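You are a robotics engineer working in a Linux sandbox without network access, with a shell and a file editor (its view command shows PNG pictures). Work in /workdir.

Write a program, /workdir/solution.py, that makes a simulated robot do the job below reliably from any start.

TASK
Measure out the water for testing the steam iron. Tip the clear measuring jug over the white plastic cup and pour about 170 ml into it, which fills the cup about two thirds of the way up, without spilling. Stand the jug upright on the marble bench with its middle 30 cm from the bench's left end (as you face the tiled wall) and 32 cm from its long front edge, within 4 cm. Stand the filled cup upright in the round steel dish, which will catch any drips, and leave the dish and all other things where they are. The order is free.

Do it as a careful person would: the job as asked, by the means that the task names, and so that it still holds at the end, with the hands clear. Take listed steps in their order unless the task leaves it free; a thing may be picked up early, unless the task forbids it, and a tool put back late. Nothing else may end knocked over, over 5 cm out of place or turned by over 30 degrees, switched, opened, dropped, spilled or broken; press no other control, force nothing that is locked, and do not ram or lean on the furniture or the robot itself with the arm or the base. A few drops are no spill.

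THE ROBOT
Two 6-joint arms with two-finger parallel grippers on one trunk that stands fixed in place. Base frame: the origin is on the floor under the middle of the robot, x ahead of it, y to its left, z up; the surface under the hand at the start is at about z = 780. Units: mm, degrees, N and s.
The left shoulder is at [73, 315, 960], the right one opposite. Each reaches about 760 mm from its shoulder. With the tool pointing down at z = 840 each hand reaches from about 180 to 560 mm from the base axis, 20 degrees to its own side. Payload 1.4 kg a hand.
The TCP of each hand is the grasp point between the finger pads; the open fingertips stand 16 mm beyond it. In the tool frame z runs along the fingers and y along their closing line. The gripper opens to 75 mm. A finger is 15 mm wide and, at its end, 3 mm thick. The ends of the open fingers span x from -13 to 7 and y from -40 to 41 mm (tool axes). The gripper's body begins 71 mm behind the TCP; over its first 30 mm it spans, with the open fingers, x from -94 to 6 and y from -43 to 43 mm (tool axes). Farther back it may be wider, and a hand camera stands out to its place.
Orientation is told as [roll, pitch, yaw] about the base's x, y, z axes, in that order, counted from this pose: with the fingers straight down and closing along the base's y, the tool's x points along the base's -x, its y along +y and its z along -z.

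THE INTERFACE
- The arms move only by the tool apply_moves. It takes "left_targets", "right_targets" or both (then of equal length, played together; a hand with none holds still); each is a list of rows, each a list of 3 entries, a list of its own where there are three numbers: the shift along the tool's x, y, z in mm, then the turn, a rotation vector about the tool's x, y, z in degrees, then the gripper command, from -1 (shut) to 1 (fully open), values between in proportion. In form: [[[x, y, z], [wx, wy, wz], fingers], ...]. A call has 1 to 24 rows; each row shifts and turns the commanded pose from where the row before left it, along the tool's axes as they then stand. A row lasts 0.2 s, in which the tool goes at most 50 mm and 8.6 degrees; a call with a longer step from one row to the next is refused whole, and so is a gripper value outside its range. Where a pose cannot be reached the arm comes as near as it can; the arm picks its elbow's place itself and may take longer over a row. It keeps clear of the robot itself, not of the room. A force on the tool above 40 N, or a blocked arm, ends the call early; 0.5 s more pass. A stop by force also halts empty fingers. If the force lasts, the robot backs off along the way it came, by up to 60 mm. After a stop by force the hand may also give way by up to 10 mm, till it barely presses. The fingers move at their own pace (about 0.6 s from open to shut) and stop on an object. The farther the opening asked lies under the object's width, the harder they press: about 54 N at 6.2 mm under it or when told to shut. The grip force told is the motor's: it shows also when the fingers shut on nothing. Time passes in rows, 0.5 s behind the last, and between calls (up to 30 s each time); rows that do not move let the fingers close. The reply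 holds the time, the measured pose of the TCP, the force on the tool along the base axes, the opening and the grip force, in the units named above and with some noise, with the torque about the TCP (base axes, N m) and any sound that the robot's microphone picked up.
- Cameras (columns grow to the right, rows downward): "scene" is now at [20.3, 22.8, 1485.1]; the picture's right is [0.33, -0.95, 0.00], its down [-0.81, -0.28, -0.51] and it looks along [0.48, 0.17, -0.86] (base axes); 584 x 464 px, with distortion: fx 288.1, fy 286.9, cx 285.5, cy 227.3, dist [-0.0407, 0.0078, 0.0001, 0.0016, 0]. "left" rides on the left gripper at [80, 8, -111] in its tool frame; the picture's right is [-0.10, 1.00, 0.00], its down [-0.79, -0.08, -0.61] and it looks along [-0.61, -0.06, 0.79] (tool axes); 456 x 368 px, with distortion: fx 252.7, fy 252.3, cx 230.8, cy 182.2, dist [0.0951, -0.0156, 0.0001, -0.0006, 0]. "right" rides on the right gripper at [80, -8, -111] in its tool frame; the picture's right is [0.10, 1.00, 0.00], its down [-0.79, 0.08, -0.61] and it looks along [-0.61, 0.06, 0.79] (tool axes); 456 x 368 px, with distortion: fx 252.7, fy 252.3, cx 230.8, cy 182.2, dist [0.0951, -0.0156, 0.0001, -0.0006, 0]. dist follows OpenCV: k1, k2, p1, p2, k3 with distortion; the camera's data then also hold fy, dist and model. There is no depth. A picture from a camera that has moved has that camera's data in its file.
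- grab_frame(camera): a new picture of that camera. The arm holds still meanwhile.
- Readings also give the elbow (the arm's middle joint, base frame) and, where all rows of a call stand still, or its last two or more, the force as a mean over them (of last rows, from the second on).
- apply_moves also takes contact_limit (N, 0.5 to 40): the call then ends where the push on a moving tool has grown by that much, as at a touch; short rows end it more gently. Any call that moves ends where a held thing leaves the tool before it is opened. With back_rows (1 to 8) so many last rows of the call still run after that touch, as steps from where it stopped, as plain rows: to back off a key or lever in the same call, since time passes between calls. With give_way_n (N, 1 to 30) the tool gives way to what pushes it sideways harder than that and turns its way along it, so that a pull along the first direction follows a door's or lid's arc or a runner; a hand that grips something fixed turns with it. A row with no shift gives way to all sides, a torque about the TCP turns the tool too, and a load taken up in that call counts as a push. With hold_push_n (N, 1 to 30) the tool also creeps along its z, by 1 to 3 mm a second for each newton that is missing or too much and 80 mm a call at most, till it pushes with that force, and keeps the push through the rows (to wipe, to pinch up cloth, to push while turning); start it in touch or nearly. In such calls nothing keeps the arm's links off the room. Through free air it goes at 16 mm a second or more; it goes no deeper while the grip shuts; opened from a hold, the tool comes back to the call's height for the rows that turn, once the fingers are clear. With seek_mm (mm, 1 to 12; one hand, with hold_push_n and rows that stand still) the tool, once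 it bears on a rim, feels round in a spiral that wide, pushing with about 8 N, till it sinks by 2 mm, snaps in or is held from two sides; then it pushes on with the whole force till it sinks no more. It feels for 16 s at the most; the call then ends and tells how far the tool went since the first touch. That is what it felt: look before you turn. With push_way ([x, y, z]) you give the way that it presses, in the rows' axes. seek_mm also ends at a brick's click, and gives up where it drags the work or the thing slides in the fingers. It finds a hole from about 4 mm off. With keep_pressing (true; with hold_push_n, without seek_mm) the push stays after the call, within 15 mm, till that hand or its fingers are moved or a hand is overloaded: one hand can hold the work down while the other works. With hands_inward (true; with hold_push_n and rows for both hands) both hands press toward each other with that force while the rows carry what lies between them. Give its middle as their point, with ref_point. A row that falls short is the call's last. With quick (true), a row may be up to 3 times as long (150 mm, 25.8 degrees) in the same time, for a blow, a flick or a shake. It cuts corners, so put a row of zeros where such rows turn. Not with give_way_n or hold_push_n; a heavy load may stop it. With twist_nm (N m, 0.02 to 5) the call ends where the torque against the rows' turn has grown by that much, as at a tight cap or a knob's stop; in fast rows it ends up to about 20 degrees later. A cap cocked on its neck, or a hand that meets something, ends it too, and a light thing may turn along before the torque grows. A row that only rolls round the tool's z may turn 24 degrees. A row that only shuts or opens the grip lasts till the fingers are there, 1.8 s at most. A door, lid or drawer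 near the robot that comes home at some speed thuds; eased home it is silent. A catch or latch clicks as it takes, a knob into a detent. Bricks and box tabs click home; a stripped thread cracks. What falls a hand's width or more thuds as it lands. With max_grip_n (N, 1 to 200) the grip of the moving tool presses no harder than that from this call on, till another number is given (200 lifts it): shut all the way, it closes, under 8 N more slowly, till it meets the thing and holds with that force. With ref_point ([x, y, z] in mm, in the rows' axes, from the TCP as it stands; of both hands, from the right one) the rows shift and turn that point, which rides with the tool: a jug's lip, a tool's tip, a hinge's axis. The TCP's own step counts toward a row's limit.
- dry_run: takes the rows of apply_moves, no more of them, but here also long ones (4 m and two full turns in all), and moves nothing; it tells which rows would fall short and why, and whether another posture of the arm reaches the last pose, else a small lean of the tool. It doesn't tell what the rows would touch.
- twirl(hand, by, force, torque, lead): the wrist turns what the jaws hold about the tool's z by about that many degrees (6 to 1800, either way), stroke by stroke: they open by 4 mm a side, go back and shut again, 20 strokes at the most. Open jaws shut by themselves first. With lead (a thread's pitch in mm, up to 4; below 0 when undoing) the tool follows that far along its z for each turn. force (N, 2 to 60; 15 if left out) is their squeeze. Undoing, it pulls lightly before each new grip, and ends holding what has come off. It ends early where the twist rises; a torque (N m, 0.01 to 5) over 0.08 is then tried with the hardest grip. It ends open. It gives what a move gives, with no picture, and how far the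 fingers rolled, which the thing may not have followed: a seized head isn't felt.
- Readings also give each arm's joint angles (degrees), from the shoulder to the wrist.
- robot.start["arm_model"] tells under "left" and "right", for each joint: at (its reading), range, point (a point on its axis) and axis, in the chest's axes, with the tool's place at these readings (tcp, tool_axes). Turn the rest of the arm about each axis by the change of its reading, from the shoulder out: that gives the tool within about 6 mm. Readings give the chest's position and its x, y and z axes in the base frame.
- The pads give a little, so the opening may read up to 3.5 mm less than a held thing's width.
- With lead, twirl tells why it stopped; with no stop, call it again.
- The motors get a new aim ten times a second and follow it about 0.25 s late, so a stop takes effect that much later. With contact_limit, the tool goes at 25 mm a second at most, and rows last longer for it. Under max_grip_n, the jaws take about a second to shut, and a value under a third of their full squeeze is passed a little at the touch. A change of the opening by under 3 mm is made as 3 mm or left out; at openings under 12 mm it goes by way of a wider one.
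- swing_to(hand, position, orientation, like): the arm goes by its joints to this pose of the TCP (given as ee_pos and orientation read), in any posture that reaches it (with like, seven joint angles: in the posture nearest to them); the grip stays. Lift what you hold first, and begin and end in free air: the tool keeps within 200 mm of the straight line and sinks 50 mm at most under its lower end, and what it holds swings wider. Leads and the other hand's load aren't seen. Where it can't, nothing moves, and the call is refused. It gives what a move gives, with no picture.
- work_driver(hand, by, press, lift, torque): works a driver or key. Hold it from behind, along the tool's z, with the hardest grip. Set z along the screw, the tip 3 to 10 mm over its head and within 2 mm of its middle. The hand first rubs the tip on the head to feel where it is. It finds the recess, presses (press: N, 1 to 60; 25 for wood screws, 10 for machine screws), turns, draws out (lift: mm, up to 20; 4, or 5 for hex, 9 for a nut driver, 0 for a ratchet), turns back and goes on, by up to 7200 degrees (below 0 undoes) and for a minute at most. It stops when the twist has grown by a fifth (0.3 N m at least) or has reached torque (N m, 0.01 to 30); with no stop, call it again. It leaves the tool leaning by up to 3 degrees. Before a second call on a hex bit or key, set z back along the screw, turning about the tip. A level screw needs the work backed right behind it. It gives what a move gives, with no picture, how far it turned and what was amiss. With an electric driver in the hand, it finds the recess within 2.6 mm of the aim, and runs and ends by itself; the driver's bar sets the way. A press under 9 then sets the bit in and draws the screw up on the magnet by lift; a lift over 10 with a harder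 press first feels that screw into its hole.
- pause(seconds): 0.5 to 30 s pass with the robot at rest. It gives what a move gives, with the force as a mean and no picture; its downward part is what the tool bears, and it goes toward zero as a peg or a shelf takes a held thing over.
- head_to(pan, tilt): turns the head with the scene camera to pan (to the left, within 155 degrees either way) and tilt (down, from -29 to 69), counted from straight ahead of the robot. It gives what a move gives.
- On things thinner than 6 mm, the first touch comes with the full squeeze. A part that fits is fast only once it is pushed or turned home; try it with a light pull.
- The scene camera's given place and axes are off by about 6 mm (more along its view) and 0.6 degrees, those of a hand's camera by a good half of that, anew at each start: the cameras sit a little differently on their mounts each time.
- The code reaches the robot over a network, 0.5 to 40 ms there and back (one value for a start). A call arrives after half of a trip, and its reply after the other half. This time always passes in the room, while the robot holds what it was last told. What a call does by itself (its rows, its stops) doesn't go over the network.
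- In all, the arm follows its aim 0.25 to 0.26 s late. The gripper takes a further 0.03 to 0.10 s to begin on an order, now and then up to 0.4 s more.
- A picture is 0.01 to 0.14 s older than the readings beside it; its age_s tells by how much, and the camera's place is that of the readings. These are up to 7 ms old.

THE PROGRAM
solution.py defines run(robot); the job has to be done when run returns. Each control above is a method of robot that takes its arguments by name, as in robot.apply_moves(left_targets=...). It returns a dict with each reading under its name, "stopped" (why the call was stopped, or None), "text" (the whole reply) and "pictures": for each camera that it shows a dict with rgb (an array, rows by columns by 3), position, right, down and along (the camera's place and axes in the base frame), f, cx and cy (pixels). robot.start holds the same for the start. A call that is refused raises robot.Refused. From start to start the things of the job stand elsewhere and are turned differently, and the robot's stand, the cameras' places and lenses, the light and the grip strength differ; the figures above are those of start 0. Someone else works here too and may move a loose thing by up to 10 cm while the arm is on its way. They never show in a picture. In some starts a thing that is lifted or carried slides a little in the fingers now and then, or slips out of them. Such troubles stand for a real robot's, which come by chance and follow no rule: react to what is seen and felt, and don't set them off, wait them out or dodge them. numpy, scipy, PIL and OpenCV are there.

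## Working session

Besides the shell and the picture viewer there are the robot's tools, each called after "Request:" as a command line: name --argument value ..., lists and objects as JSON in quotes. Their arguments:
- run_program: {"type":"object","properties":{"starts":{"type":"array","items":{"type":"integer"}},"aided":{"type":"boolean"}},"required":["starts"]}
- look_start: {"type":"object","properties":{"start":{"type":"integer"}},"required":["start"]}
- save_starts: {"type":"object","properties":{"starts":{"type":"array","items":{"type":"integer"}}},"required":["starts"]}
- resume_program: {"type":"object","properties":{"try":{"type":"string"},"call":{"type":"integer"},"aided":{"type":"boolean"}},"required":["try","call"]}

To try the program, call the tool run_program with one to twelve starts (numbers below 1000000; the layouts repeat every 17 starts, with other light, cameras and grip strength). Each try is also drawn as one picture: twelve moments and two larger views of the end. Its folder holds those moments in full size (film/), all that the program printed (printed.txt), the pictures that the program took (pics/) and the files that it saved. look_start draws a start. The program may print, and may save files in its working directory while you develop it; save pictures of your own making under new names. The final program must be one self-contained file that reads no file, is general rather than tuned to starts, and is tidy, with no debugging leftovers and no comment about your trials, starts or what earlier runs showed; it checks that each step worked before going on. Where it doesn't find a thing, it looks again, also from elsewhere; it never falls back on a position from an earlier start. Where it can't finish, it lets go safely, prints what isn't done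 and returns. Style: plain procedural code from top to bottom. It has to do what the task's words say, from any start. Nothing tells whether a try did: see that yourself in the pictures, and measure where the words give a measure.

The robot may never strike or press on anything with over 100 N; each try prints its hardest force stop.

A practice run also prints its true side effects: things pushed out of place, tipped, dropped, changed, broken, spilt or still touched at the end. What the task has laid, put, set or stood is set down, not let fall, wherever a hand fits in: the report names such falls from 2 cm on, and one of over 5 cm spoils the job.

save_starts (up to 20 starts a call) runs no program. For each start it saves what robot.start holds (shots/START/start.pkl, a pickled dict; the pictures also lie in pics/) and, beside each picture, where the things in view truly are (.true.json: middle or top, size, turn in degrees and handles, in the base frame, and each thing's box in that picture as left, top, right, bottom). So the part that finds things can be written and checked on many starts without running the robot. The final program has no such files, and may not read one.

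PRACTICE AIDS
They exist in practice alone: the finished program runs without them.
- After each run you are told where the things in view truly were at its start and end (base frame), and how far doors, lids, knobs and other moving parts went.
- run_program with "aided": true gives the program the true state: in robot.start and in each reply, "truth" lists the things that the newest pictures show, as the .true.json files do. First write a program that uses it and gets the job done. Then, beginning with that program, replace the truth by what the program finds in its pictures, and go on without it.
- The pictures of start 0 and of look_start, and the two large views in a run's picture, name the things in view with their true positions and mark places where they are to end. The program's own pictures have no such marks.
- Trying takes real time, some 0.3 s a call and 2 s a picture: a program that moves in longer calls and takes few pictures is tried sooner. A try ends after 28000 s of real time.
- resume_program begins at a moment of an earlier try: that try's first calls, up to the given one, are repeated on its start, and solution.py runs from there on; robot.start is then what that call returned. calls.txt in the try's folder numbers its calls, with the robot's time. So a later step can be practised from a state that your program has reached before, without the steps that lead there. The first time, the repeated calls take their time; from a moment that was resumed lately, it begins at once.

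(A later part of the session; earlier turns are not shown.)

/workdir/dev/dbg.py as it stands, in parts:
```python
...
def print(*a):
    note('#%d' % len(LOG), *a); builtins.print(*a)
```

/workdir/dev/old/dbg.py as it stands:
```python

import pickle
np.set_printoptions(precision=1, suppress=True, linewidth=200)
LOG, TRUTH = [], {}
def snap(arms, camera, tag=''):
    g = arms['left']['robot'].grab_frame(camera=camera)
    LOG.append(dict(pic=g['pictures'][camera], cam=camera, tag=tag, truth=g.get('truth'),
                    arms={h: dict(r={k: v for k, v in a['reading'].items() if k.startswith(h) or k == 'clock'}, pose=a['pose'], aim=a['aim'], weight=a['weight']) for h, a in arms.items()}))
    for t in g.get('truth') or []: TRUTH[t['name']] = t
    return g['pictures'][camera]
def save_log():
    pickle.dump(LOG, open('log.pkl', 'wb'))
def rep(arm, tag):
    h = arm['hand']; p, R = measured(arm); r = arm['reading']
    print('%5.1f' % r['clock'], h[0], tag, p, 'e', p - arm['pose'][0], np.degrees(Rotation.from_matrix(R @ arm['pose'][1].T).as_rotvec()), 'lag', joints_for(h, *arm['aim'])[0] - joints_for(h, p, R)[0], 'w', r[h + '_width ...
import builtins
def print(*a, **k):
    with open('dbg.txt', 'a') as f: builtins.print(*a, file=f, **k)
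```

```bash
cd /workdir/dev; cat plan.py
```

```text
# ---------------------------------------------------------------- planning

BENCH_Z = 780.0
WHY = {}  #dbg
CUP_HEIGHT, CUP_TOP, CUP_FOOT, CUP_FLOOR = 100.0, 37.0, 28.0, 5.4
DISH_HEIGHT, DISH_TOP, DISH_FLOOR = 42.0, 75.0, 14.0
LIP, GRIP_POINT, JUG_CENTRE = np.array([73.5, 0.0, 145.0]), np.array([-92.0, 0.0, 72.0]), np.array([5.0, 0.0, 42.0])
JUG_MIDDLE, JUG_LEAN, JUG_LIFT, GRIP_FLEX = 6.0, 70.0, 42.0, 5.0
CAMERA_AXES = {'left': np.array([[-0.10, 1.0, 0.0], [-0.79, -0.08, -0.61], [-0.61, -0.06, 0.79]]),
               'right': np.array([[0.10, 1.0, 0.0], [-0.79, 0.08, -0.61], [-0.61, 0.06, 0.79]])}
# Balls (x, y, z, radius) that cover the hand, in the tool's axes, and the jug, in its own.
HAND_BALLS = np.array([[0, 0, 0, 20], [-15, 25, -35, 25], [-15, -25, -35, 25], [-19, 20, -88, 35], [-19, -20, -88, 35],
                       [-69, 20, -88, 35], [-69, -20, -88, 35], [-44, 0, -135, 46], [80, 0, -111, 18], [40, 0, -118, 14]], float)
JUG_BALLS = np.array([[0, 0, 55, 55], [3, 0, 105, 64], [-90, 0, 50, 15]]
                     + [[*(32 * way(angle)[:2]), 15, 19] for angle in range(0, 360, 60)], float)


def jug_axes(spout, tilt):
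    return turn(UP, spout) @ turn([0, 1, 0], tilt)


def holding(jug, side, flex=GRIP_FLEX):
    """The tool pose that holds the jug (foot, spout heading, tilt) by its handle; the soft pads let it hang by flex."""
    foot, spout, tilt = jug
    return foot + jug_axes(spout, tilt) @ GRIP_POINT, jug_axes(spout, tilt - flex) @ tool_axes(-90.0 * side, JUG_LEAN)


def held_jug(pose, side):
    """The jug (foot, spout heading, tilt) that the tool holds at this pose."""
    spout = (pose[1] @ holding((np.zeros(3), 0.0, 0.0), side)[1].T)[:, 0]
    axes = jug_axes(heading(spout), np.degrees(np.arcsin(-spout[2])))
    return pose[0] - axes @ GRIP_POINT, heading(spout), np.degrees(np.arcsin(-spout[2]))


def pouring(cup, spout, tilt, near=1.0):
    """The jug with its lip over the cup and its wall clear of the rim, or, with near below 1, still short of that and higher."""
    slope = np.radians(tilt + 10.0)
    height = (34.0 * np.cos(slope) + 14.0) / np.sin(slope) + 20.0 * (1.0 - near)
    lip = cup + (CUP_HEIGHT + height) * UP - (45.0 - 42.0 * near) * way(spout)
    return lip - jug_axes(spout, tilt) @ LIP, spout, tilt


def parked(hand, swing, reach=230.0):
    return ARM_BASE[hand] + reach * way(swing) + 50.0 * UP, tool_axes(swing, 25.0)


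def raised(pose, rise):
    return pose[0] + rise * UP, pose[1]


def drawn_back(pose, distance):
    return pose[0] - distance * way(heading(pose[1][:, 2])), pose[1]


def view_pose(hand, target, bearing, elevation, distance, spot=(0.0, -0.22), roll=0.0):
    """The tool pose from which the hand's camera has the target at this spot of its picture."""
    sight = np.cos(np.radians(elevation)) * way(bearing) - np.sin(np.radians(elevation)) * UP
    left = turn(sight, roll) @ way(bearing + 90.0)
    ray = np.array([spot[0], spot[1], 1.0]) @ CAMERA_AXES[hand]
    ray /= np.linalg.norm(ray)
    across = np.array([0.0, 1.0, 0.0]) - ray[1] * ray
    across /= np.linalg.norm(across)
    axes = np.column_stack([sight, left, np.cross(sight, left)]) @ np.array([ray, across, np.cross(ray, across)])
    return target - distance * sight - axes @ CAMERA_IN_TOOL[hand], axes


def placed(balls, point, axes):
    return np.column_stack([point + balls[:, :3] @ axes.T, balls[:, 3]])


def arm_balls(hand, pose):
    _, _, elbow, cuff, wrist, _ = arm_chain(hand, joints_for(hand, *pose)[0])[2]
    links = np.column_stack([[wrist, cuff, (elbow + 2 * cuff) / 3, (2 * elbow + cuff) / 3, elbow], [58, 50, 45, 45, 55]])
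    return np.vstack([placed(HAND_BALLS, *pose), links])


def jug_balls(jug):
    return placed(JUG_BALLS, jug[0], jug_axes(jug[1], jug[2]))


def gap_between(balls, others):
    return np.min(np.linalg.norm(balls[:, None, :3] - others[:, :3], axis=2) - balls[:, None, 3] - others[:, 3])


def obstacles(scene, *names):
    """Upright cylinders (x, y, radius, top, and how far they are drawn out to either side) for these things, the robot's plate
    and the cluttered back of the bench."""
    sizes = {'cup': (CUP_TOP, CUP_HEIGHT), 'dish': (DISH_TOP, DISH_HEIGHT), 'jug': (62.0, LIP[2])}
    rows = [[-20.0, 0.0, 145.0, 895.0, 320.0], [140.0, 0.0, 40.0, 867.0, 410.0]]
    if 'corner' in scene:
        rows.append([*(scene['corner'] + 5520.0 * way(scene['depth']))[:2], 5000.0, BENCH_Z + 300.0, 0.0])
    rows += [[*scene[name][:2], sizes[name][0], scene[name][2] + sizes[name][1], 0.0] for name in names]
    if 'jug' in names:
        rows.append([*(scene['jug'] + GRIP_POINT[0] * way(scene['spout']))[:2], 15.0, BENCH_Z + LIP[2], 0.0])
    return np.array(rows)


def gap_to(balls, things):
    apart = np.abs(balls[:, None, :2] - things[:, :2])
    beside = np.hypot(apart[..., 0], np.maximum(apart[..., 1] - things[:, 4], 0.0)) - things[:, 2]
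    above = balls[:, None, 2] - things[:, 3]
    outside = np.hypot(np.maximum(beside, 0.0), np.maximum(above, 0.0))
    return np.min(outside + np.minimum(np.maximum(beside, above), 0.0) - balls[:, None, 3])


def loaded_room(pose, weight, centre):
    """The room that the left arm has with the jug, for the pose and for its command, and how far the wrist sags."""
    q, room = joints_for('left', *pose)
    yields = sag('left', q, weight, centre)
    return min(room, joints_for('left', *arm_chain('left', q - yields)[:2])[1]), abs(yields[3])


def jug_load_centre(side):
    return tool_axes(-90.0 * side, JUG_LEAN).T @ (JUG_CENTRE - GRIP_POINT)


def best_plan(options, failing, least_room=-6.0):
    """The plan with the most merit among options (merit, room, gap, plan) that the arm can reach without touching anything."""
    options = [option for option in options if option[1] > least_room and option[2] > -10.0]
    if not options:
        raise Trouble(failing)
    return max(options, key=lambda option: option[0])[3]


def plan_travel(hand, start, goal, things):
    """Poses that take the empty hand to a goal: up, across and down, no higher than is needed to clear the things."""
    best = (-np.inf, None)
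    for height in (900.0, 945.0, 990.0, 1035.0):
        first, last = [raised(pose, max(height - pose[0][2], 0.0)) for pose in (start, goal)]
        across = arc(hand, first, last)
        gap = gap_to(np.vstack([arm_balls(hand, pose) for pose in across]), things)
        merit = min(gap, 35.0) + 3.0 * min(joints_for(hand, *first)[1], joints_for(hand, *last)[1], 2.0) - height / 50.0
        if merit > best[0]:
            best = (merit, line(start, first, 20.0) + across + line(last, goal, 15.0))
    return best[1]


def plan_look(hand, target, scene):
    """A pose from which a hand's camera looks down on a point and all round it; it varies from one look to the next."""
    options = []
    for off, elevation, distance in itertools.product(range(-40, 41, 10), (28, 36, 44, 52, 60), (250, 290, 330, 370)):
        pose = view_pose(hand, target, heading(target - ARM_BASE[hand]) + off, elevation, distance, (0.0, -0.42))
        room, gap = joints_for(hand, *pose)[1], gap_to(arm_balls(hand, pose), obstacles(scene, 'cup', 'dish', 'jug'))
        odd = abs(off) / 10.0 + abs(elevation - 52.0) / 3.0 + abs(distance - 290.0) / 20.0
        options.append((2.0 * min(room, 10.0) + min(gap, 30.0) - odd + 4.0 * RANDOM.random(), room, gap - 20.0, pose))
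    return best_plan(options, 'the %s hand finds no place to look from' % hand)


def standoff(hand, pose):
    """How far back from a hold the hand first looks: as far as the arm can draw in."""
    return next((back for back in (80.0, 72.0, 64.0) if joints_for(hand, *drawn_back(pose, back))[1] > 5.0), 58.0)


def plan_side(scene):
    """From which side the jug's handle is taken: 1 with the spout to the hand's left, -1 with it to the right."""
    options = []
    for side in (1, -1):
        pose = holding((scene['jug'], scene['spout'], 0.0), side, 0.0)
        poses = [pose, drawn_back(pose, 60.0)]
        room = min(joints_for('left', *pose)[1] for pose in poses)
        gap = gap_to(np.vstack([arm_balls('left', pose) for pose in poses]), obstacles(scene, 'cup', 'dish'))
        options.append((room + min(gap, 20.0), room, gap, side))
    return best_plan(options, 'the handle of the jug is out of reach')


def open_share(cup, jug, eye):
    """The share of the cup's inner wall, where the water is to rise, that an eye sees past the jug."""
    ring = np.array([way(angle) for angle in range(0, 360, 20)])
    hull = jug[0] + np.vstack([58.0 * ring + 145.0 * UP, 52.0 * ring + 60.0 * UP, LIP]) @ jug_axes(*jug[1:]).T
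    wall = np.array([cup + 32.0 * way(heading(cup - eye) + angle) + height * UP
                     for angle in range(-60, 61, 20) for height in (58.0, 74.0)])
    drop = cup[2] + CUP_HEIGHT - eye[2]
    hull, wall = [np.float32(eye + (points - eye) * drop / (points[:, 2:] - eye[2]))[:, :2] for points in (hull, wall)]
    hull = cv2.convexHull(np.ascontiguousarray(hull))
    return np.mean([cv2.pointPolygonTest(hull, point.tolist(), True) < -3.0 and flat(point - cup[:2]) < CUP_TOP - 3.0
                    for point in wall])


def plan_watch(cup, spout, side, tilt):
    """The best pose from which the right camera sees into the cup, and the jug beside it, with its merit."""
    jugs = [pouring(cup, spout, tilt - 17.0, 0.0), pouring(cup, spout, tilt - 8.0), pouring(cup, spout, tilt + 9.0)]
    taken = np.vstack([arm_balls('left', holding(jug, side)) for jug in jugs] + [jug_balls(jug) for jug in jugs])
    ring = np.array([way(angle) for angle in range(0, 360, 45)])
    cup_points = np.vstack([cup + CUP_HEIGHT * UP + 45.0 * ring, cup + 34.0 * ring])
    jug_points = jugs[0][0] + np.vstack([58.0 * ring + 145.0 * UP, 52.0 * ring + 70.0 * UP]) @ jug_axes(*jugs[0][1:]).T
    best = (-np.inf, None)
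    for ahead, elevation, distance in itertools.product((15, 0, 30, -15, 45), (56, 51, 46), (290, 330, 250)):
        bearing = spout + side * (90.0 + ahead)
        eye = cup + CUP_HEIGHT * UP - distance * (np.cos(np.radians(elevation)) * way(bearing) - np.sin(np.radians(elevation)) * UP)
        sight = 25.0 * (open_share(cup, jugs[2], eye) - 1.0) - distance / 20.0 + elevation / 4.0 - abs(ahead - 20.0) / 15.0
        for spot, roll in itertools.product(((0.3, -0.3), (0.15, -0.4), (0.0, -0.45), (-0.3, -0.3)), range(-75, 76, 15)):
            pose = view_pose('right', cup + CUP_HEIGHT * UP, bearing, elevation, distance, spot, roll)
            local = (np.vstack([cup_points, jug_points]) - eye) @ pose[1] @ CAMERA_AXES['right'].T
            x, y = local[:, 0] / local[:, 2], local[:, 1] / local[:, 2]
            free = (np.abs(x) < 0.8) & (y > -0.66) & (y < np.minimum(np.abs(x) - 0.19, 0.25))
            merit = sight + 30.0 * free[:8].mean() + 10.0 * free[8:16].mean() + 30.0 * min(free[16:].mean(), 0.75)
            room = joints_for('right', *pose)[1] if merit > best[0] else 0.0
            gap = gap_between(arm_balls('right', pose), taken) if room > 8.0 else 0.0
            merit += 0.8 * min(gap - 45.0, 0.0) + 0.3 * min(room - 16.0, 0.0)
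            if gap > 22.0 and merit > best[0]:
                best = (merit, pose)
                WHY[round(spout)] = (round(merit), ahead, elevation, distance, spot, roll, round(room), round(gap), round(open_share(cup, jugs[2], eye), 2), free[:8].mean(), free[8:16].mean(), free[16:].mean())  #dbg
    return best


def plan_pour(scene, side, weight, tilt):
    """The spout's heading for pouring and the right hand's pose for watching it."""
    cup, options = scene['cup'], []
    for off in range(-60, 11, 5):
        spout = heading(cup - ARM_BASE['left']) + off + 90.0 * side
        jugs = [pouring(cup, spout, tilt - 17.0, 0.0), pouring(cup, spout, tilt), pouring(cup, spout, tilt + 12.0)]
        rooms, sags = zip(*[loaded_room(holding(jug, side), weight, jug_load_centre(side)) for jug in jugs])
        gap = min(gap_to(np.vstack([arm_balls('left', holding(jug, side)), jug_balls(jug)]), obstacles(scene, 'dish')) for jug in jugs)
        if min(rooms) > 4.0 and gap > 5.0:
            options.append((2.0 * min(min(rooms) - 16.0, 0.0) + min(gap - 25.0, 0.0) - 4.0 * sags[0], spout))
    best = (-np.inf, None, None)
    for merit, spout in sorted(options, reverse=True):
        if merit + 54.0 > best[0]:
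            sight, pose = plan_watch(cup, spout, side, tilt)
            best = max(best, (merit + sight, spout, pose), key=lambda plan: plan[0])
    if best[2] is None:
        raise Trouble('the cup stands where the jug cannot be tipped over it')
    return best[1:]


def jug_way(start, end, side, level, bulge):
    """Jug poses from start to end, upright at this level in between; the wrist swings about the arm's base, on a bulging way."""
    ends = []
    for jug in (start, end):
        grip, toward = holding(jug, side)[0], jug[1] - 90.0 * side
        reach = grip - 140.0 * way(toward) - ARM_BASE['left']
        rise = grip[2] - BENCH_Z - GRIP_POINT[2] - level
        ends.append(np.array([heading(reach), flat(reach), wrap(toward - heading(reach)), rise, jug[2]]))
    jugs = []
    for t in np.linspace(0.0, 1.0, 25):
        swing, reach, off = ends[0][:3] + ease(t) * (ends[1][:3] - ends[0][:3]) + np.sin(np.pi * ease(t)) * np.array(bulge)
        rise, tilt = ease(1.0 - t / 0.35) * ends[0][3:] + ease((t - 0.65) / 0.35) * ends[1][3:]
        grip = ARM_BASE['left'] + reach * way(swing) + 140.0 * way(swing + off)
        grip[2], spout = BENCH_Z + GRIP_POINT[2] + level + rise, swing + off + 90.0 * side
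        jugs.append((grip - jug_axes(spout, tilt) @ GRIP_POINT, spout, tilt))
    return jugs


def plan_carry(start, end, side, weight, things, other_arm):
    """Tool poses, a short step apart, that take the jug from start to end on a clear way: low over the bench, if there is one."""
    ways = itertools.product((JUG_LIFT, 80.0, 145.0), (0.0, 12.0, -12.0), (0.0, -35.0, -70.0, -105.0), (0.0, 20.0, 40.0, -20.0))
    ways = sorted((level / 4.0 + np.linalg.norm(np.divide(bulge, [12.0, 35.0, 20.0])), level, bulge) for level, *bulge in ways)
    best = (-np.inf, None)
    for cost, level, bulge in ways:
        if 55.0 - cost < best[0]:
            break
        jugs = jug_way(start, end, side, level, bulge)
        balls = np.vstack([jug_balls(jug) for jug in jugs[3:-3]])
        if min(gap_to(balls, things), 35.0) + 20.0 - cost < best[0]:
            continue
        poses = [holding(jug, side) for jug in jugs]
        room = min(loaded_room(pose, weight, jug_load_centre(side))[0] for pose in poses[2:-2:2])
        balls = np.vstack([balls] + [arm_balls('left', pose) for pose in poses[4:-4:2]])
        gap = min(gap_to(balls, things), gap_between(balls, other_arm))
        merit = min(gap, 35.0) + min(gap - 20.0, 0.0) + 2.0 * min(room, 10.0) + 4.0 * min(room - 4.0, 0.0) - cost
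        if merit > best[0]:
            best = (merit, poses)
            WHY['carry'] = 'L%d b%s gap%d room%d' % (level, [int(b) for b in bulge], gap, room)  #dbg
    return thinned(best[1], 40.0, 8.0)


def thinned(poses, step, spin):
    """A path's poses after the first, evenly spaced."""
    points, turns = np.array([pose[0] for pose in poses]), Rotation.from_matrix([pose[1] for pose in poses])
    angles = np.degrees((turns[1:] * turns[:-1].inv()).magnitude())
    lengths = np.maximum(np.linalg.norm(np.diff(points, axis=0), axis=1) / step, angles / spin)
    marks = np.concatenate([[0.0], np.cumsum(lengths + 1e-6)])
    picks = np.linspace(0.0, marks[-1], int(marks[-1]) + 2)[1:]
    points = np.column_stack([np.interp(picks, marks, column) for column in points.T])
    return list(zip(points, Slerp(marks, turns)(picks).as_matrix()))


def plan_stand(scene, side, weight):
    """The jug standing at its place, turned so that the hand can draw back from it, and take it again with ease."""
    goal, options = scene['goal'], []
    for off in range(-60, 61, 5):
        spout = heading(goal - ARM_BASE['left']) + off + 90.0 * side
        jug = (goal + JUG_MIDDLE * way(spout), spout, 0.0)
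        pose = holding(jug, side)
        back = drawn_back(pose, 70.0)
        room = loaded_room(raised(pose, 30.0), weight, jug_load_centre(side))[0]
        gap = gap_to(np.vstack([arm_balls('left', pose), arm_balls('left', back)]), obstacles(scene, 'cup', 'dish'))
        options.append((min(room, joints_for('left', *back)[1], 20.0) + min(gap, 35.0) - abs(off + 10.0 * side) / 10.0, jug))
    return max(options, key=lambda option: option[0])[1]


def cup_pose(foot, toward, lean, back=0.0):
    """The right tool pose that holds the cup by its sides, or that stands back from there."""
    return foot + 55.0 * UP - (4.0 + back) * way(toward), tool_axes(toward, lean)


def plan_cup(scene):
    """The lean of the right tool, and its headings for taking the cup and for standing it in the dish."""
    plans = []
    for lean in (66.0, 58.0):
        ends = []
        for foot, others in ((scene['cup'], ('jug', 'dish')), (scene['dish'] + DISH_FLOOR * UP, ('jug',))):
            options = []
            for off in range(-70, 71, 5):
                toward = heading(foot - ARM_BASE['right']) + off
                poses = [cup_pose(foot + rise * UP, toward, lean, back) for back, rise in ((0, 0), (0, 80), (70, 0), (70, 60))]
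                room = min(joints_for('right', *pose)[1] for pose in poses)
                gap = gap_to(np.vstack([arm_balls('right', pose) for pose in poses]), obstacles(scene, *others))
                options.append((min(room, 14.0) - 14.0 + 0.7 * min(gap - 25.0, 0.0) - abs(off) / 25.0, room, gap, toward))
            ends.append(max(options))
        merit, room, gap, _ = np.min(ends, axis=0)
        plans.append((merit + lean / 2.0, room, gap, (lean, ends[0][3], ends[1][3])))
    return best_plan(plans, 'the cup or the dish is out of reach', -20.0)


def beside_dish(start, end, scene):
    """The last pose on the right tool's straight way over the bench at which the cup and the hand are still clear of the dish."""
    clear = start
    for pose in line(start, end, 8.0):
        if flat(pose[0] - end[0]) < DISH_TOP + CUP_TOP + 30.0 or gap_to(arm_balls('right', pose), obstacles(scene, 'dish')) < 15.0:
            break
        clear = pose
    return clear
```

```bash
cd /workdir; ls runs/078_start205 runs/078_start205/film; ls runs/078_start205/pics | wc -l; cat runs/078_start205/calls.txt | sed -n 1,5p; cat dev/rp.sh; cat dev/dbg.py
```

```text
runs/078_start205:
calls.txt
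dbg.txt
film
film.png
log.pkl
pics
printed.txt
replies.txt
solution.py

runs/078_start205/film:
00_0s.png
01_104s.png
02_287s.png
03_428s.png
04_500s.png
05_573s.png
06_650s.png
07_682s.png
08_718s.png
09_755s.png
10_801s.png
11_836s.png
204
1 5.5 s apply_moves
2 6.6 s apply_moves
3 12.0 s apply_moves
4 13.1 s apply_moves
5 14.2 s head_to
#!/bin/bash
# rp.sh RUNDIR hand from to
sed -n "$3,$4p" /workdir/runs/$1/replies.txt | python -c "
import sys, re
h = '$2'
for l in sys.stdin:
    g = lambda k: (re.search(k + r': ([^|]*)', l) or [0, ''])[1].strip()
    print(l.split()[0][:5], re.findall(r\"'(\w+)'\", l[l.index('} ['):l.index(']', l.index('} ['))])[-3:], g('clock'), g(h + '_ee_pos'), g(h + '_contact_force'), 'w', g(h + '_width'), g(h + '_gripper_force'), ' '.join(x for x in l.split('|') if 'sound' in x or 'stopped' in x or 'short' in x or 'heard' in x)[-160:])
"


import pickle, builtins, sys, traceback
np.set_printoptions(precision=1, suppress=True, linewidth=200)
LOG, TRUTH, LAST = [], {}, {}
NAMES = {'jug': 'measuring jug', 'cup': 'plastic cup', 'dish': 'steel parts dish'}
class spy:
    def __init__(s, robot):
        s.r = robot; LAST.update(robot.start)
    def __getattr__(s, name):
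        f = getattr(s.r, name)
        if name in ('start', 'Refused'): return f
        def g(**k):
            r = f(**k)
            if name == 'grab_frame':
                cam = k['camera']; st = [x.name for x in traceback.extract_stack()]
                LOG.append(dict(pic=r['pictures'][cam], cam=cam, tag=' '.join(n for n in st if n in ('survey', 'serve_jug', 'serve_cup', 'close_in', 'pour', 'lower_jug')), truth=r.get('truth'),
                                arms={h: dict(r={k: v for k, v in LAST.items() if k.startswith(h) or k == 'clock'}) for h in HANDS}))
                for t in r.get('truth') or []: TRUTH[t['name']] = t
            else:
                LAST.update(r)
                with open('replies.txt', 'a') as f2: builtins.print(name, {a: b for a, b in k.items() if 'targets' not in a and a != 'like'}, [x.name for x in traceback.extract_stack()][-5:-1], r['text'].replace('\n', ' | '), file=f2)
                if r.get('stopped'): note('STOP', name, r['stopped'])
            return r
        return g
def finish():
    pickle.dump(LOG, open('log.pkl', 'wb'))
def rv(A, B): return Rotation.from_matrix(A @ B.T).as_rotvec(degrees=True)
def rep(arm, tag):
    h = arm['hand']; p, R = measured(arm); r = arm['reading']
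    note('%5.1f' % r['clock'], h[0], tag, p, 'e', p - arm['pose'][0], rv(R, arm['pose'][1]), 'trim', arm['trim'], 'w', r[h + '_width'])
def note(*a, off=None, **k):
    with open('dbg.txt', 'a') as f: builtins.print(*[str(x).replace('array', '').replace('np.float64', '').replace('np.float32', '') if not isinstance(x, float) else '%.2f' % x for x in a], file=f, **k)
def print(*a):
    note('#%d' % len(LOG), *a); builtins.print(*a)
```

View /workdir/runs/078_start205/film.png

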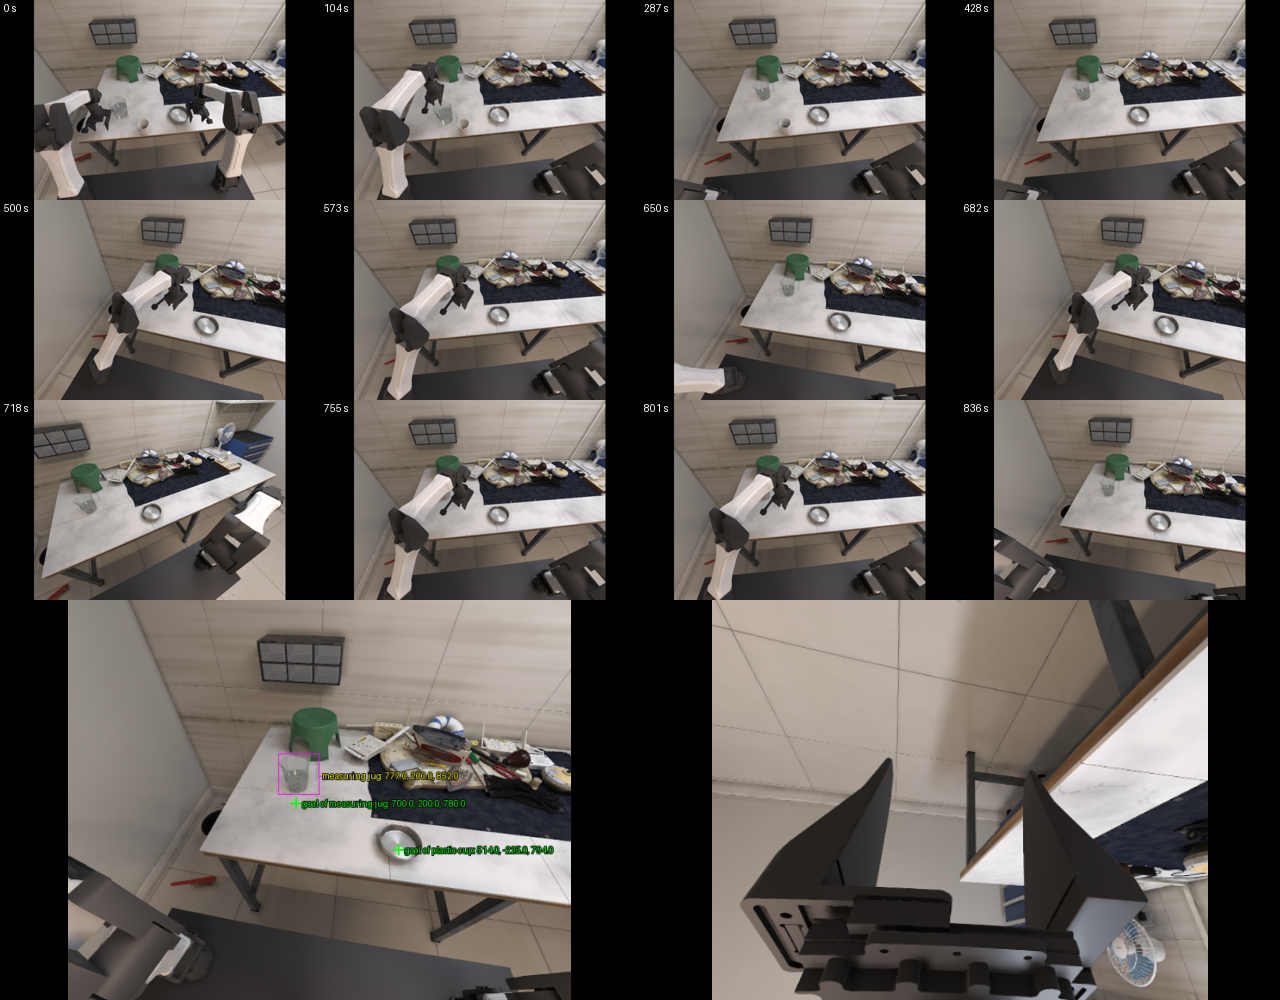

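```bash
cd /workdir/dev; grep -n "lower_jug\|withdraw\|lower_cup" ../runs/078_start205/replies.txt | cut -c1-110 | head -40; python - <<'E'
import pickle, numpy as np
L=pickle.load(open('/workdir/runs/078_start205/log.pkl','rb'))
for i,l in enumerate(L[:48]):
    t={x['name']:x for x in l['truth'] or []}
    j=t.get('measuring jug'); c=t.get('plastic cup')
    print(i,l['cam'],l['tag'],l['arms']['left']['r']['clock'], j and (j['centre'],j['yaw'],j['tilt']), c and (c['centre'],c.get('tilt')))
E
```

```text
29:apply_moves {} ['serve_jug', 'withdraw', 'set_fingers', 'send'] clock: 75.4 | left_ee_pos: [488.1, 148.6, 9
30:apply_moves {} ['serve_jug', 'withdraw', 'follow', 'send'] clock: 78.1 | left_ee_pos: [448.3, 198.3, 990.9]
31:swing_to {'hand': 'left', 'position': [446.62779539427146, 198.0015830184728, 991.0277887489863], 'orientat
115:swing_to {'hand': 'left', 'position': [714.7035200714494, 131.1323052520028, 972.0439587881674], 'orientat
116:swing_to {'hand': 'left', 'position': [715.441019423891, 130.9308950921339, 957.800874548473], 'orientatio
117:swing_to {'hand': 'left', 'position': [716.1566374446684, 130.73546069684582, 943.5481714616459], 'orienta
118:swing_to {'hand': 'left', 'position': [706.4898855533552, 129.01010693489653, 917.8933164443099], 'orienta
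119:swing_to {'hand': 'left', 'position': [694.3416281328799, 128.50436657544398, 883.5468430687226], 'orienta
120:apply_moves {} ['serve_jug', 'withdraw', 'set_fingers', 'send'] clock: 223.2 | left_ee_pos: [697.3, 128.4,
121:apply_moves {} ['serve_jug', 'withdraw', 'follow', 'send'] clock: 225.9 | left_ee_pos: [631.3, 147.6, 884.
122:swing_to {'hand': 'left', 'position': [632.4544048192053, 148.24436091441478, 893.3217096340387], 'orienta
139:apply_moves {} ['serve_jug', 'withdraw', 'set_fingers', 'send'] clock: 272.9 | left_ee_pos: [741.8, 119.5,
140:apply_moves {} ['serve_jug', 'withdraw', 'follow', 'send'] clock: 275.7 | left_ee_pos: [678.0, 148.5, 873.
141:swing_to {'hand': 'left', 'position': [680.2129237612827, 149.24627297249432, 883.8778307207116], 'orienta
157:apply_moves {} ['lower_cup', 'glide', 'follow', 'send'] clock: 316.7 | left_ee_pos: [90.0, 528.1, 1007.0] 
158:apply_moves {} ['serve_cup', 'lower_cup', 'follow', 'send'] clock: 318.3 | left_ee_pos: [90.0, 528.1, 1007
159:apply_moves {} ['serve_cup', 'lower_cup', 'follow', 'send'] clock: 319.8 | left_ee_pos: [90.0, 528.1, 1006
160:apply_moves {} ['serve_cup', 'lower_cup', 'follow', 'send'] clock: 320.9 | left_ee_pos: [90.0, 528.1, 1006
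161:apply_moves {} ['serve_cup', 'withdraw', 'set_fingers', 'send'] clock: 322.9 | left_ee_pos: [90.0, 528.1, 
162:apply_moves {} ['serve_cup', 'withdraw', 'follow', 'send'] clock: 325.6 | left_ee_pos: [90.0, 528.1, 1006.
163:swing_to {'hand': 'right', 'position': [404.4331015642824, -118.74033920728404, 863.1420596277671], 'orien
0 scene survey 14.2 ([568.0, 210.0, 852.0], -138.0, 0) ([414.0, 42.0, 830.0], 0)
1 left serve_jug 23.3 ([568.0, 210.0, 852.0], -138.0, 0) ([414.0, 42.0, 830.0], 0)
2 left serve_jug close_in 33.5 ([568.0, 210.0, 852.0], -138.0, 0) ([414.0, 42.0, 830.0], 0)
3 left serve_jug close_in 40.1 ([568.0, 210.0, 852.0], -138.0, 0) ([414.0, 42.0, 830.0], 0)
4 scene serve_jug 48.6 ([573.0, 207.0, 853.0], -134.0, 0) ([414.0, 42.0, 830.0], 0)
5 right serve_jug 65.3 ([574.0, 207.0, 853.0], -134.0, 0) ([414.0, 42.0, 830.0], 0)
6 scene survey 97.8 ([518.0, 163.0, 852.0], -112.0, 0) ([414.0, 42.0, 830.0], 0)
7 left serve_jug 105.3 ([518.0, 163.0, 852.0], -112.0, 0) ([414.0, 42.0, 830.0], 0)
8 left serve_jug close_in 117.7 ([518.0, 163.0, 852.0], -112.0, 0) ([414.0, 42.0, 830.0], 0)
9 left serve_jug close_in 122.5 ([518.0, 163.0, 852.0], -112.0, 0) ([414.0, 42.0, 830.0], 0)
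10 scene serve_jug 131.0 ([523.0, 161.0, 853.0], -108.0, 0) ([419.0, 35.0, 830.0], 0)
11 right serve_jug 146.4 ([524.0, 162.0, 853.0], -108.0, 1) ([419.0, 35.0, 830.0], 0)
12 right serve_jug pour 164.9 ([293.0, 16.0, 945.0], -167.0, 31) ([419.0, 31.0, 830.0], 0)
13 right serve_jug pour 167.5 ([265.0, 8.0, 948.0], -171.0, 29) ([419.0, 31.0, 830.0], 0)
14 right serve_jug pour 168.9 ([275.0, 10.0, 937.0], -172.0, 33) ([419.0, 31.0, 830.0], 0)
15 right serve_jug pour 170.3 ([298.0, 14.0, 933.0], -171.0, 35) ([419.0, 31.0, 830.0], 0)
16 right serve_jug pour 171.7 ([299.0, 15.0, 928.0], -172.0, 38) ([419.0, 31.0, 830.0], 0)
17 right serve_jug pour 173.1 ([300.0, 15.0, 932.0], -171.0, 40) ([419.0, 31.0, 830.0], 0)
18 right serve_jug pour 174.2 ([302.0, 15.0, 932.0], -171.0, 42) ([419.0, 31.0, 830.0], 0)
19 right serve_jug pour 175.3 ([302.0, 15.0, 934.0], -171.0, 43) ([419.0, 31.0, 830.0], 0)
20 right serve_jug pour 176.5 ([302.0, 16.0, 935.0], -171.0, 44) ([419.0, 31.0, 830.0], 0)
21 right serve_jug pour 177.6 ([303.0, 14.0, 937.0], -171.0, 46) ([419.0, 31.0, 830.0], 0)
22 right serve_jug pour 178.8 ([302.0, 14.0, 938.0], -171.0, 47) ([419.0, 31.0, 830.0], 0)
23 right serve_jug pour 180.0 ([306.0, 12.0, 943.0], -172.0, 48) ([419.0, 31.0, 830.0], 0)
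24 right serve_jug pour 181.1 ([306.0, 12.0, 944.0], -172.0, 50) ([419.0, 31.0, 830.0], 0)
25 right serve_jug pour 182.3 ([306.0, 12.0, 946.0], -172.0, 51) ([419.0, 31.0, 830.0], 0)
26 right serve_jug pour 183.5 ([305.0, 13.0, 944.0], -172.0, 52) ([419.0, 31.0, 830.0], 0)
27 right serve_jug pour 184.6 ([304.0, 14.0, 943.0], -171.0, 53) ([419.0, 31.0, 830.0], 0)
28 right serve_jug pour 185.7 ([303.0, 15.0, 943.0], -171.0, 54) ([419.0, 31.0, 830.0], 0)
29 right serve_jug pour 186.8 ([303.0, 15.0, 942.0], -171.0, 55) ([419.0, 31.0, 830.0], 0)
30 right serve_jug pour 187.9 ([304.0, 15.0, 942.0], -171.0, 55) ([419.0, 31.0, 830.0], 0)
31 right serve_jug pour 190.8 ([268.0, 15.0, 921.0], -168.0, 29) ([419.0, 31.0, 830.0], 0)
32 scene serve_jug 200.6 ([268.0, 16.0, 921.0], -168.0, 29) ([419.0, 31.0, 830.0], 0)
33 left serve_jug lower_jug 217.6 ([729.0, 207.0, 883.0], -105.0, 2) ([419.0, 31.0, 830.0], 0)
34 left serve_jug lower_jug 221.4 ([736.0, 209.0, 853.0], -104.0, 1) ([419.0, 31.0, 830.0], 0)
35 scene survey 237.2 ([736.0, 209.0, 852.0], -104.0, 0) ([419.0, 31.0, 830.0], 0)
36 left serve_jug 245.8 ([736.0, 209.0, 852.0], -104.0, 0) ([419.0, 31.0, 830.0], 0)
37 left serve_jug close_in 254.4 ([755.0, 195.0, 852.0], -90.0, 0) ([419.0, 31.0, 830.0], 0)
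38 left serve_jug close_in 262.1 ([755.0, 195.0, 852.0], -90.0, 0) ([419.0, 31.0, 830.0], 0)
39 scene survey 287.4 ([777.0, 200.0, 852.0], -74.0, 0) ([419.0, 31.0, 830.0], 0)
40 right serve_cup close_in 300.7 ([777.0, 200.0, 852.0], -74.0, 0) ([419.0, 31.0, 830.0], 0)
41 right serve_cup close_in 303.6 ([777.0, 200.0, 852.0], -74.0, 0) ([419.0, 31.0, 830.0], 0)
42 right serve_cup close_in 305.4 ([777.0, 200.0, 852.0], -74.0, 0) ([419.0, 31.0, 830.0], 0)
43 scene serve_cup 311.6 ([777.0, 200.0, 852.0], -74.0, 0) ([417.0, 29.0, 852.0], 2)
44 scene survey 335.9 ([777.0, 200.0, 852.0], -74.0, 0) ([78.0, -423.0, 50.0], 0)
45 scene survey 345.1 ([777.0, 200.0, 852.0], -74.0, 0) ([78.0, -423.0, 50.0], 0)
46 scene survey 353.8 ([777.0, 200.0, 852.0], -74.0, 0) ([78.0, -423.0, 50.0], 0)
47 scene survey 362.9 ([777.0, 200.0, 852.0], -74.0, 0) ([78.0, -423.0, 50.0], 0)
```

```bash
cd /workdir/dev; ./rp.sh 078_start205 right 148 165; echo; ./rp.sh 078_start205 left 112 142; echo; ./rp.sh 078_start205 left 8 31
```

```text
apply ['glide', 'follow', 'send'] 299.6 [379.2, -27.2, 832.8] [-0.8, -0.2, -4.8] w 75.0 0.1 
apply ['glide', 'follow', 'send'] 300.7 [380.2, -26.1, 835.5] [0.6, 0.4, -0.2] w 75.0 0.1 
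apply ['glide', 'follow', 'send'] 303.6 [382.2, -0.9, 844.7] [-0.5, -1.5, 1.6] w 75.0 0.0 
apply ['glide', 'follow', 'send'] 305.4 [397.3, 16.5, 845.5] [-1.0, -1.3, 0.8] w 75.0 0.0 
apply ['glide', 'follow', 'send'] 307.7 [414.5, 33.6, 843.2] [-2.8, -2.6, -0.9] w 75.0 0.0 
apply ['grasp', 'set_fingers', 'send'] 309.6 [414.5, 33.5, 843.1] [-1.3, -1.0, 0.0] w 69.7 14.3 
apply ['move_cup', 'follow', 'send'] 311.6 [413.9, 32.2, 865.7] [0.7, 0.2, -1.2] w 69.7 14.3 
apply ['move_cup', 'follow', 'send'] 314.5 [461.8, -89.6, 874.1] [-0.7, 0.5, -2.5] w 72.9 14.2 
pause ['move_cup', 'follow', 'check'] 315.6 [461.8, -89.6, 874.2] [-0.1, 1.7, -3.7] w 72.9 14.0 
apply ['glide', 'follow', 'send'] 316.7 [461.0, -90.9, 872.4] [-0.5, 0.3, -3.4] w 72.9 14.1 
apply ['lower_cup', 'follow', 'send'] 318.3 [464.2, -88.6, 868.2] [-0.5, -0.4, -2.0] w 72.9 14.0 
apply ['lower_cup', 'follow', 'send'] 319.8 [469.3, -86.1, 868.0] [-0.8, -0.5, -1.9] w 72.9 14.3 
apply ['lower_cup', 'follow', 'send'] 320.9 [469.2, -85.7, 867.0] [-1.6, -0.7, 2.4] w 72.9 13.8 
apply ['withdraw', 'set_fingers', 'send'] 322.9 [469.3, -86.0, 867.6] [1.4, -0.1, 0.0] w 72.9 13.6 
apply ['withdraw', 'follow', 'send'] 325.6 [408.5, -117.8, 867.2] [0.4, -1.0, -3.3] w 72.9 14.6 
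swing ['withdraw', 'bear', 'swing_to'] 326.4 [408.4, -117.7, 867.1] [2.4, 0.1, -1.2] w 72.9 13.6 
apply ['travel', 'follow', 'send'] 331.8 [258.6, -505.5, 1016.7] [0.1, 2.5, -5.8] w 72.9 13.5 
apply ['travel', 'follow', 'send'] 334.9 [100.7, -526.3, 1013.0] [-0.5, 1.1, -0.3] w 75.0 0.0  heard: thud


swing ['carry', 'bear', 'swing_to'] 215.8 [628.9, 168.8, 946.0] [-9.0, 1.8, -5.1] w 9.7 49.4 
swing ['carry', 'bear', 'swing_to'] 216.7 [661.2, 149.5, 935.1] [-8.1, 2.2, -5.1] w 9.7 49.7 
swing ['carry', 'bear', 'swing_to'] 217.6 [692.4, 129.4, 920.9] [-11.3, 2.8, -4.8] w 9.7 49.5 
swing ['lower_jug', 'bear', 'swing_to'] 218.3 [694.8, 128.6, 912.2] [-1.3, -0.6, -2.7] w 9.7 49.7 
swing ['lower_jug', 'bear', 'swing_to'] 219.1 [695.0, 128.8, 896.9] [0.0, -0.3, -4.2] w 9.7 50.5 
swing ['lower_jug', 'bear', 'swing_to'] 219.9 [696.6, 127.9, 891.3] [4.2, -1.6, -3.3] w 9.7 50.2 
swing ['lower_jug', 'bear', 'swing_to'] 220.6 [697.5, 129.6, 890.7] [-2.3, 0.2, -0.1] w 9.7 49.7 
swing ['lower_jug', 'bear', 'swing_to'] 221.4 [698.0, 130.8, 890.1] [2.2, -1.8, 0.0] w 9.7 50.3 
apply ['withdraw', 'set_fingers', 'send'] 223.2 [697.3, 128.4, 890.2] [2.4, -0.9, 0.3] w 37.7 0.0 
apply ['withdraw', 'follow', 'send'] 225.9 [631.3, 147.6, 884.6] [-2.2, 0.6, -1.6] w 37.7 0.1 
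swing ['withdraw', 'bear', 'swing_to'] 226.6 [631.3, 147.5, 885.1] [0.9, -0.5, -2.7] w 37.7 0.1 
apply ['travel', 'follow', 'send'] 232.2 [420.6, 528.9, 1038.5] [-0.7, -0.8, -1.3] w 37.7 0.0 
apply ['travel', 'follow', 'send'] 236.2 [99.8, 526.6, 1011.1] [-0.2, 0.4, -0.1] w 37.7 0.2 
head_ ['_run_code', 'run', 'survey'] 237.2 [99.6, 526.7, 1011.0] [-0.2, 0.4, 2.3] w 37.7 0.0 
apply ['travel', 'follow', 'send'] 243.9 [622.0, 324.5, 995.6] [-1.1, -0.4, -1.9] w 37.7 0.0 
apply ['travel', 'follow', 'send'] 245.8 [652.7, 233.1, 982.1] [2.5, -0.8, 1.1] w 37.7 0.0 
apply ['travel', 'follow', 'send'] 252.0 [662.9, 156.0, 866.7] [-1.1, 0.9, 1.3] w 37.7 0.1 
apply ['glide', 'follow', 'send'] 253.2 [663.8, 157.0, 865.7] [-3.7, 0.2, -0.5] w 37.7 0.1 
apply ['glide', 'follow', 'send'] 254.4 [663.3, 155.7, 864.6] [-0.1, 0.5, 1.1] w 37.7 0.0 
apply ['glide', 'follow', 'send'] 259.8 [688.8, 131.3, 873.9] [1.9, 0.3, 0.7] w 37.7 0.0 
apply ['glide', 'follow', 'send'] 260.9 [689.1, 132.5, 873.9] [-2.0, 1.3, 1.6] w 37.7 0.2 
apply ['glide', 'follow', 'send'] 262.1 [689.4, 131.0, 875.3] [0.4, -0.4, -0.8] w 37.7 0.1 
apply ['glide', 'follow', 'send'] 265.7 [737.0, 105.2, 884.4] [-4.4, -0.1, 0.8] w 37.7 0.1 
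apply ['glide', 'follow', 'send'] 267.0 [737.1, 106.0, 884.0] [-0.4, -1.7, 2.1] w 37.5 0.0 
apply ['glide', 'follow', 'send'] 268.1 [737.4, 106.4, 883.9] [-7.0, 0.5, 2.0] w 37.5 0.2 
apply ['glide', 'follow', 'send'] 269.3 [738.4, 106.8, 884.4] [-2.4, -1.3, 1.0] w 37.5 0.1 
apply ['grasp', 'set_fingers', 'send'] 271.0 [742.7, 122.9, 883.5] [-5.6, 0.6, 1.9] w 0.0 34.0 
apply ['withdraw', 'set_fingers', 'send'] 272.9 [741.8, 119.5, 883.7] [-6.5, 0.9, 1.1] w 37.9 0.1 
apply ['withdraw', 'follow', 'send'] 275.7 [678.0, 148.5, 873.1] [1.4, -0.3, -1.3] w 37.9 0.0 
swing ['withdraw', 'bear', 'swing_to'] 276.4 [678.1, 149.2, 873.2] [3.3, 0.2, -0.1] w 37.9 0.0 
apply ['travel', 'follow', 'send'] 281.9 [493.1, 527.9, 1038.5] [5.8, 2.2, 2.1] w 37.9 0.0 

apply ['travel', 'follow', 'send'] 30.1 [480.0, 209.8, 865.2] [0.6, -0.3, 3.6] w 37.9 0.0 
apply ['travel', 'follow', 'send'] 31.2 [478.9, 208.5, 858.8] [-1.2, 0.8, 0.9] w 37.9 0.0 
apply ['glide', 'follow', 'send'] 32.4 [478.5, 209.6, 858.0] [0.5, 0.0, -0.7] w 37.9 0.1 
apply ['glide', 'follow', 'send'] 33.5 [479.3, 209.7, 859.7] [1.3, -0.1, -1.0] w 37.9 0.2 
apply ['glide', 'follow', 'send'] 39.0 [475.0, 192.4, 871.8] [3.2, 0.2, -3.6] w 37.9 0.0 
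apply ['glide', 'follow', 'send'] 40.1 [473.6, 192.3, 871.4] [1.4, -0.7, -2.7] w 37.9 0.0 
apply ['glide', 'follow', 'send'] 43.5 [497.1, 156.3, 874.6] [-2.3, 0.3, -0.9] w 37.8 0.0 
apply ['glide', 'follow', 'send'] 44.6 [498.3, 157.1, 874.0] [-4.4, 0.5, 1.2] w 37.8 0.1 
apply ['glide', 'follow', 'send'] 45.8 [499.4, 157.1, 874.0] [-4.8, 0.6, 1.8] w 37.8 0.1 
apply ['glide', 'follow', 'send'] 46.9 [500.3, 156.8, 873.4] [-5.1, 1.4, 1.0] w 37.7 0.0 
apply ['grasp', 'set_fingers', 'send'] 48.6 [501.0, 158.4, 872.5] [-5.9, 1.5, 2.7] w 9.9 50.1 
apply ['travel', 'follow', 'send'] 61.2 [501.6, 158.5, 872.6] [-4.7, 0.6, 2.6] w 9.9 49.8 
apply ['travel', 'follow', 'send'] 65.3 [501.8, 158.5, 872.7] [-4.7, -0.5, 1.7] w 9.9 49.9 
swing ['lift_jug', 'bear', 'swing_to'] 66.6 [506.6, 158.2, 876.1] [-2.3, 1.1, -6.0] w 9.8 50.0 
swing ['lift_jug', 'bear', 'swing_to'] 67.4 [506.9, 159.4, 877.9] [7.4, -1.1, -9.9] w 9.8 50.0 
swing ['lift_jug', 'bear', 'swing_to'] 68.2 [500.9, 161.3, 882.9] [4.2, -1.0, -13.0] w 9.7 49.8 
swing ['lift_jug', 'bear', 'swing_to'] 68.9 [495.5, 161.4, 897.7] [0.4, 0.1, -12.6] w 9.8 50.2 
swing ['lift_jug', 'bear', 'swing_to'] 69.7 [495.3, 159.8, 900.2] [-0.1, 0.3, -8.5] w 9.8 49.9 
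swing ['carry', 'bear', 'swing_to'] 72.0 [484.8, 152.8, 964.5] [4.4, 0.4, -1.3] w 14.4 0.1 
pause ['carry', 'bear', 'check'] 73.1 [488.9, 148.5, 981.1] [0.5, -0.4, -2.9] w 0.0 38.1 
swing ['bear', 'check', 'swing_to'] 73.6 [488.0, 148.4, 979.3] [0.7, 0.1, 1.1] w 0.0 39.0  stopped (left hand): the held thing left the tool; the commanded pose is now the measured one

apply ['withdraw', 'set_fingers', 'send'] 75.4 [488.1, 148.6, 979.5] [-0.5, 0.3, 0.9] w 37.9 0.0 
apply ['withdraw', 'follow', 'send'] 78.1 [448.3, 198.3, 990.9] [0.8, 0.2, -0.7] w 37.9 0.0 
swing ['withdraw', 'bear', 'swing_to'] 78.8 [448.2, 198.3, 991.0] [2.7, -0.7, -0.4] w 37.9 0.0 
```

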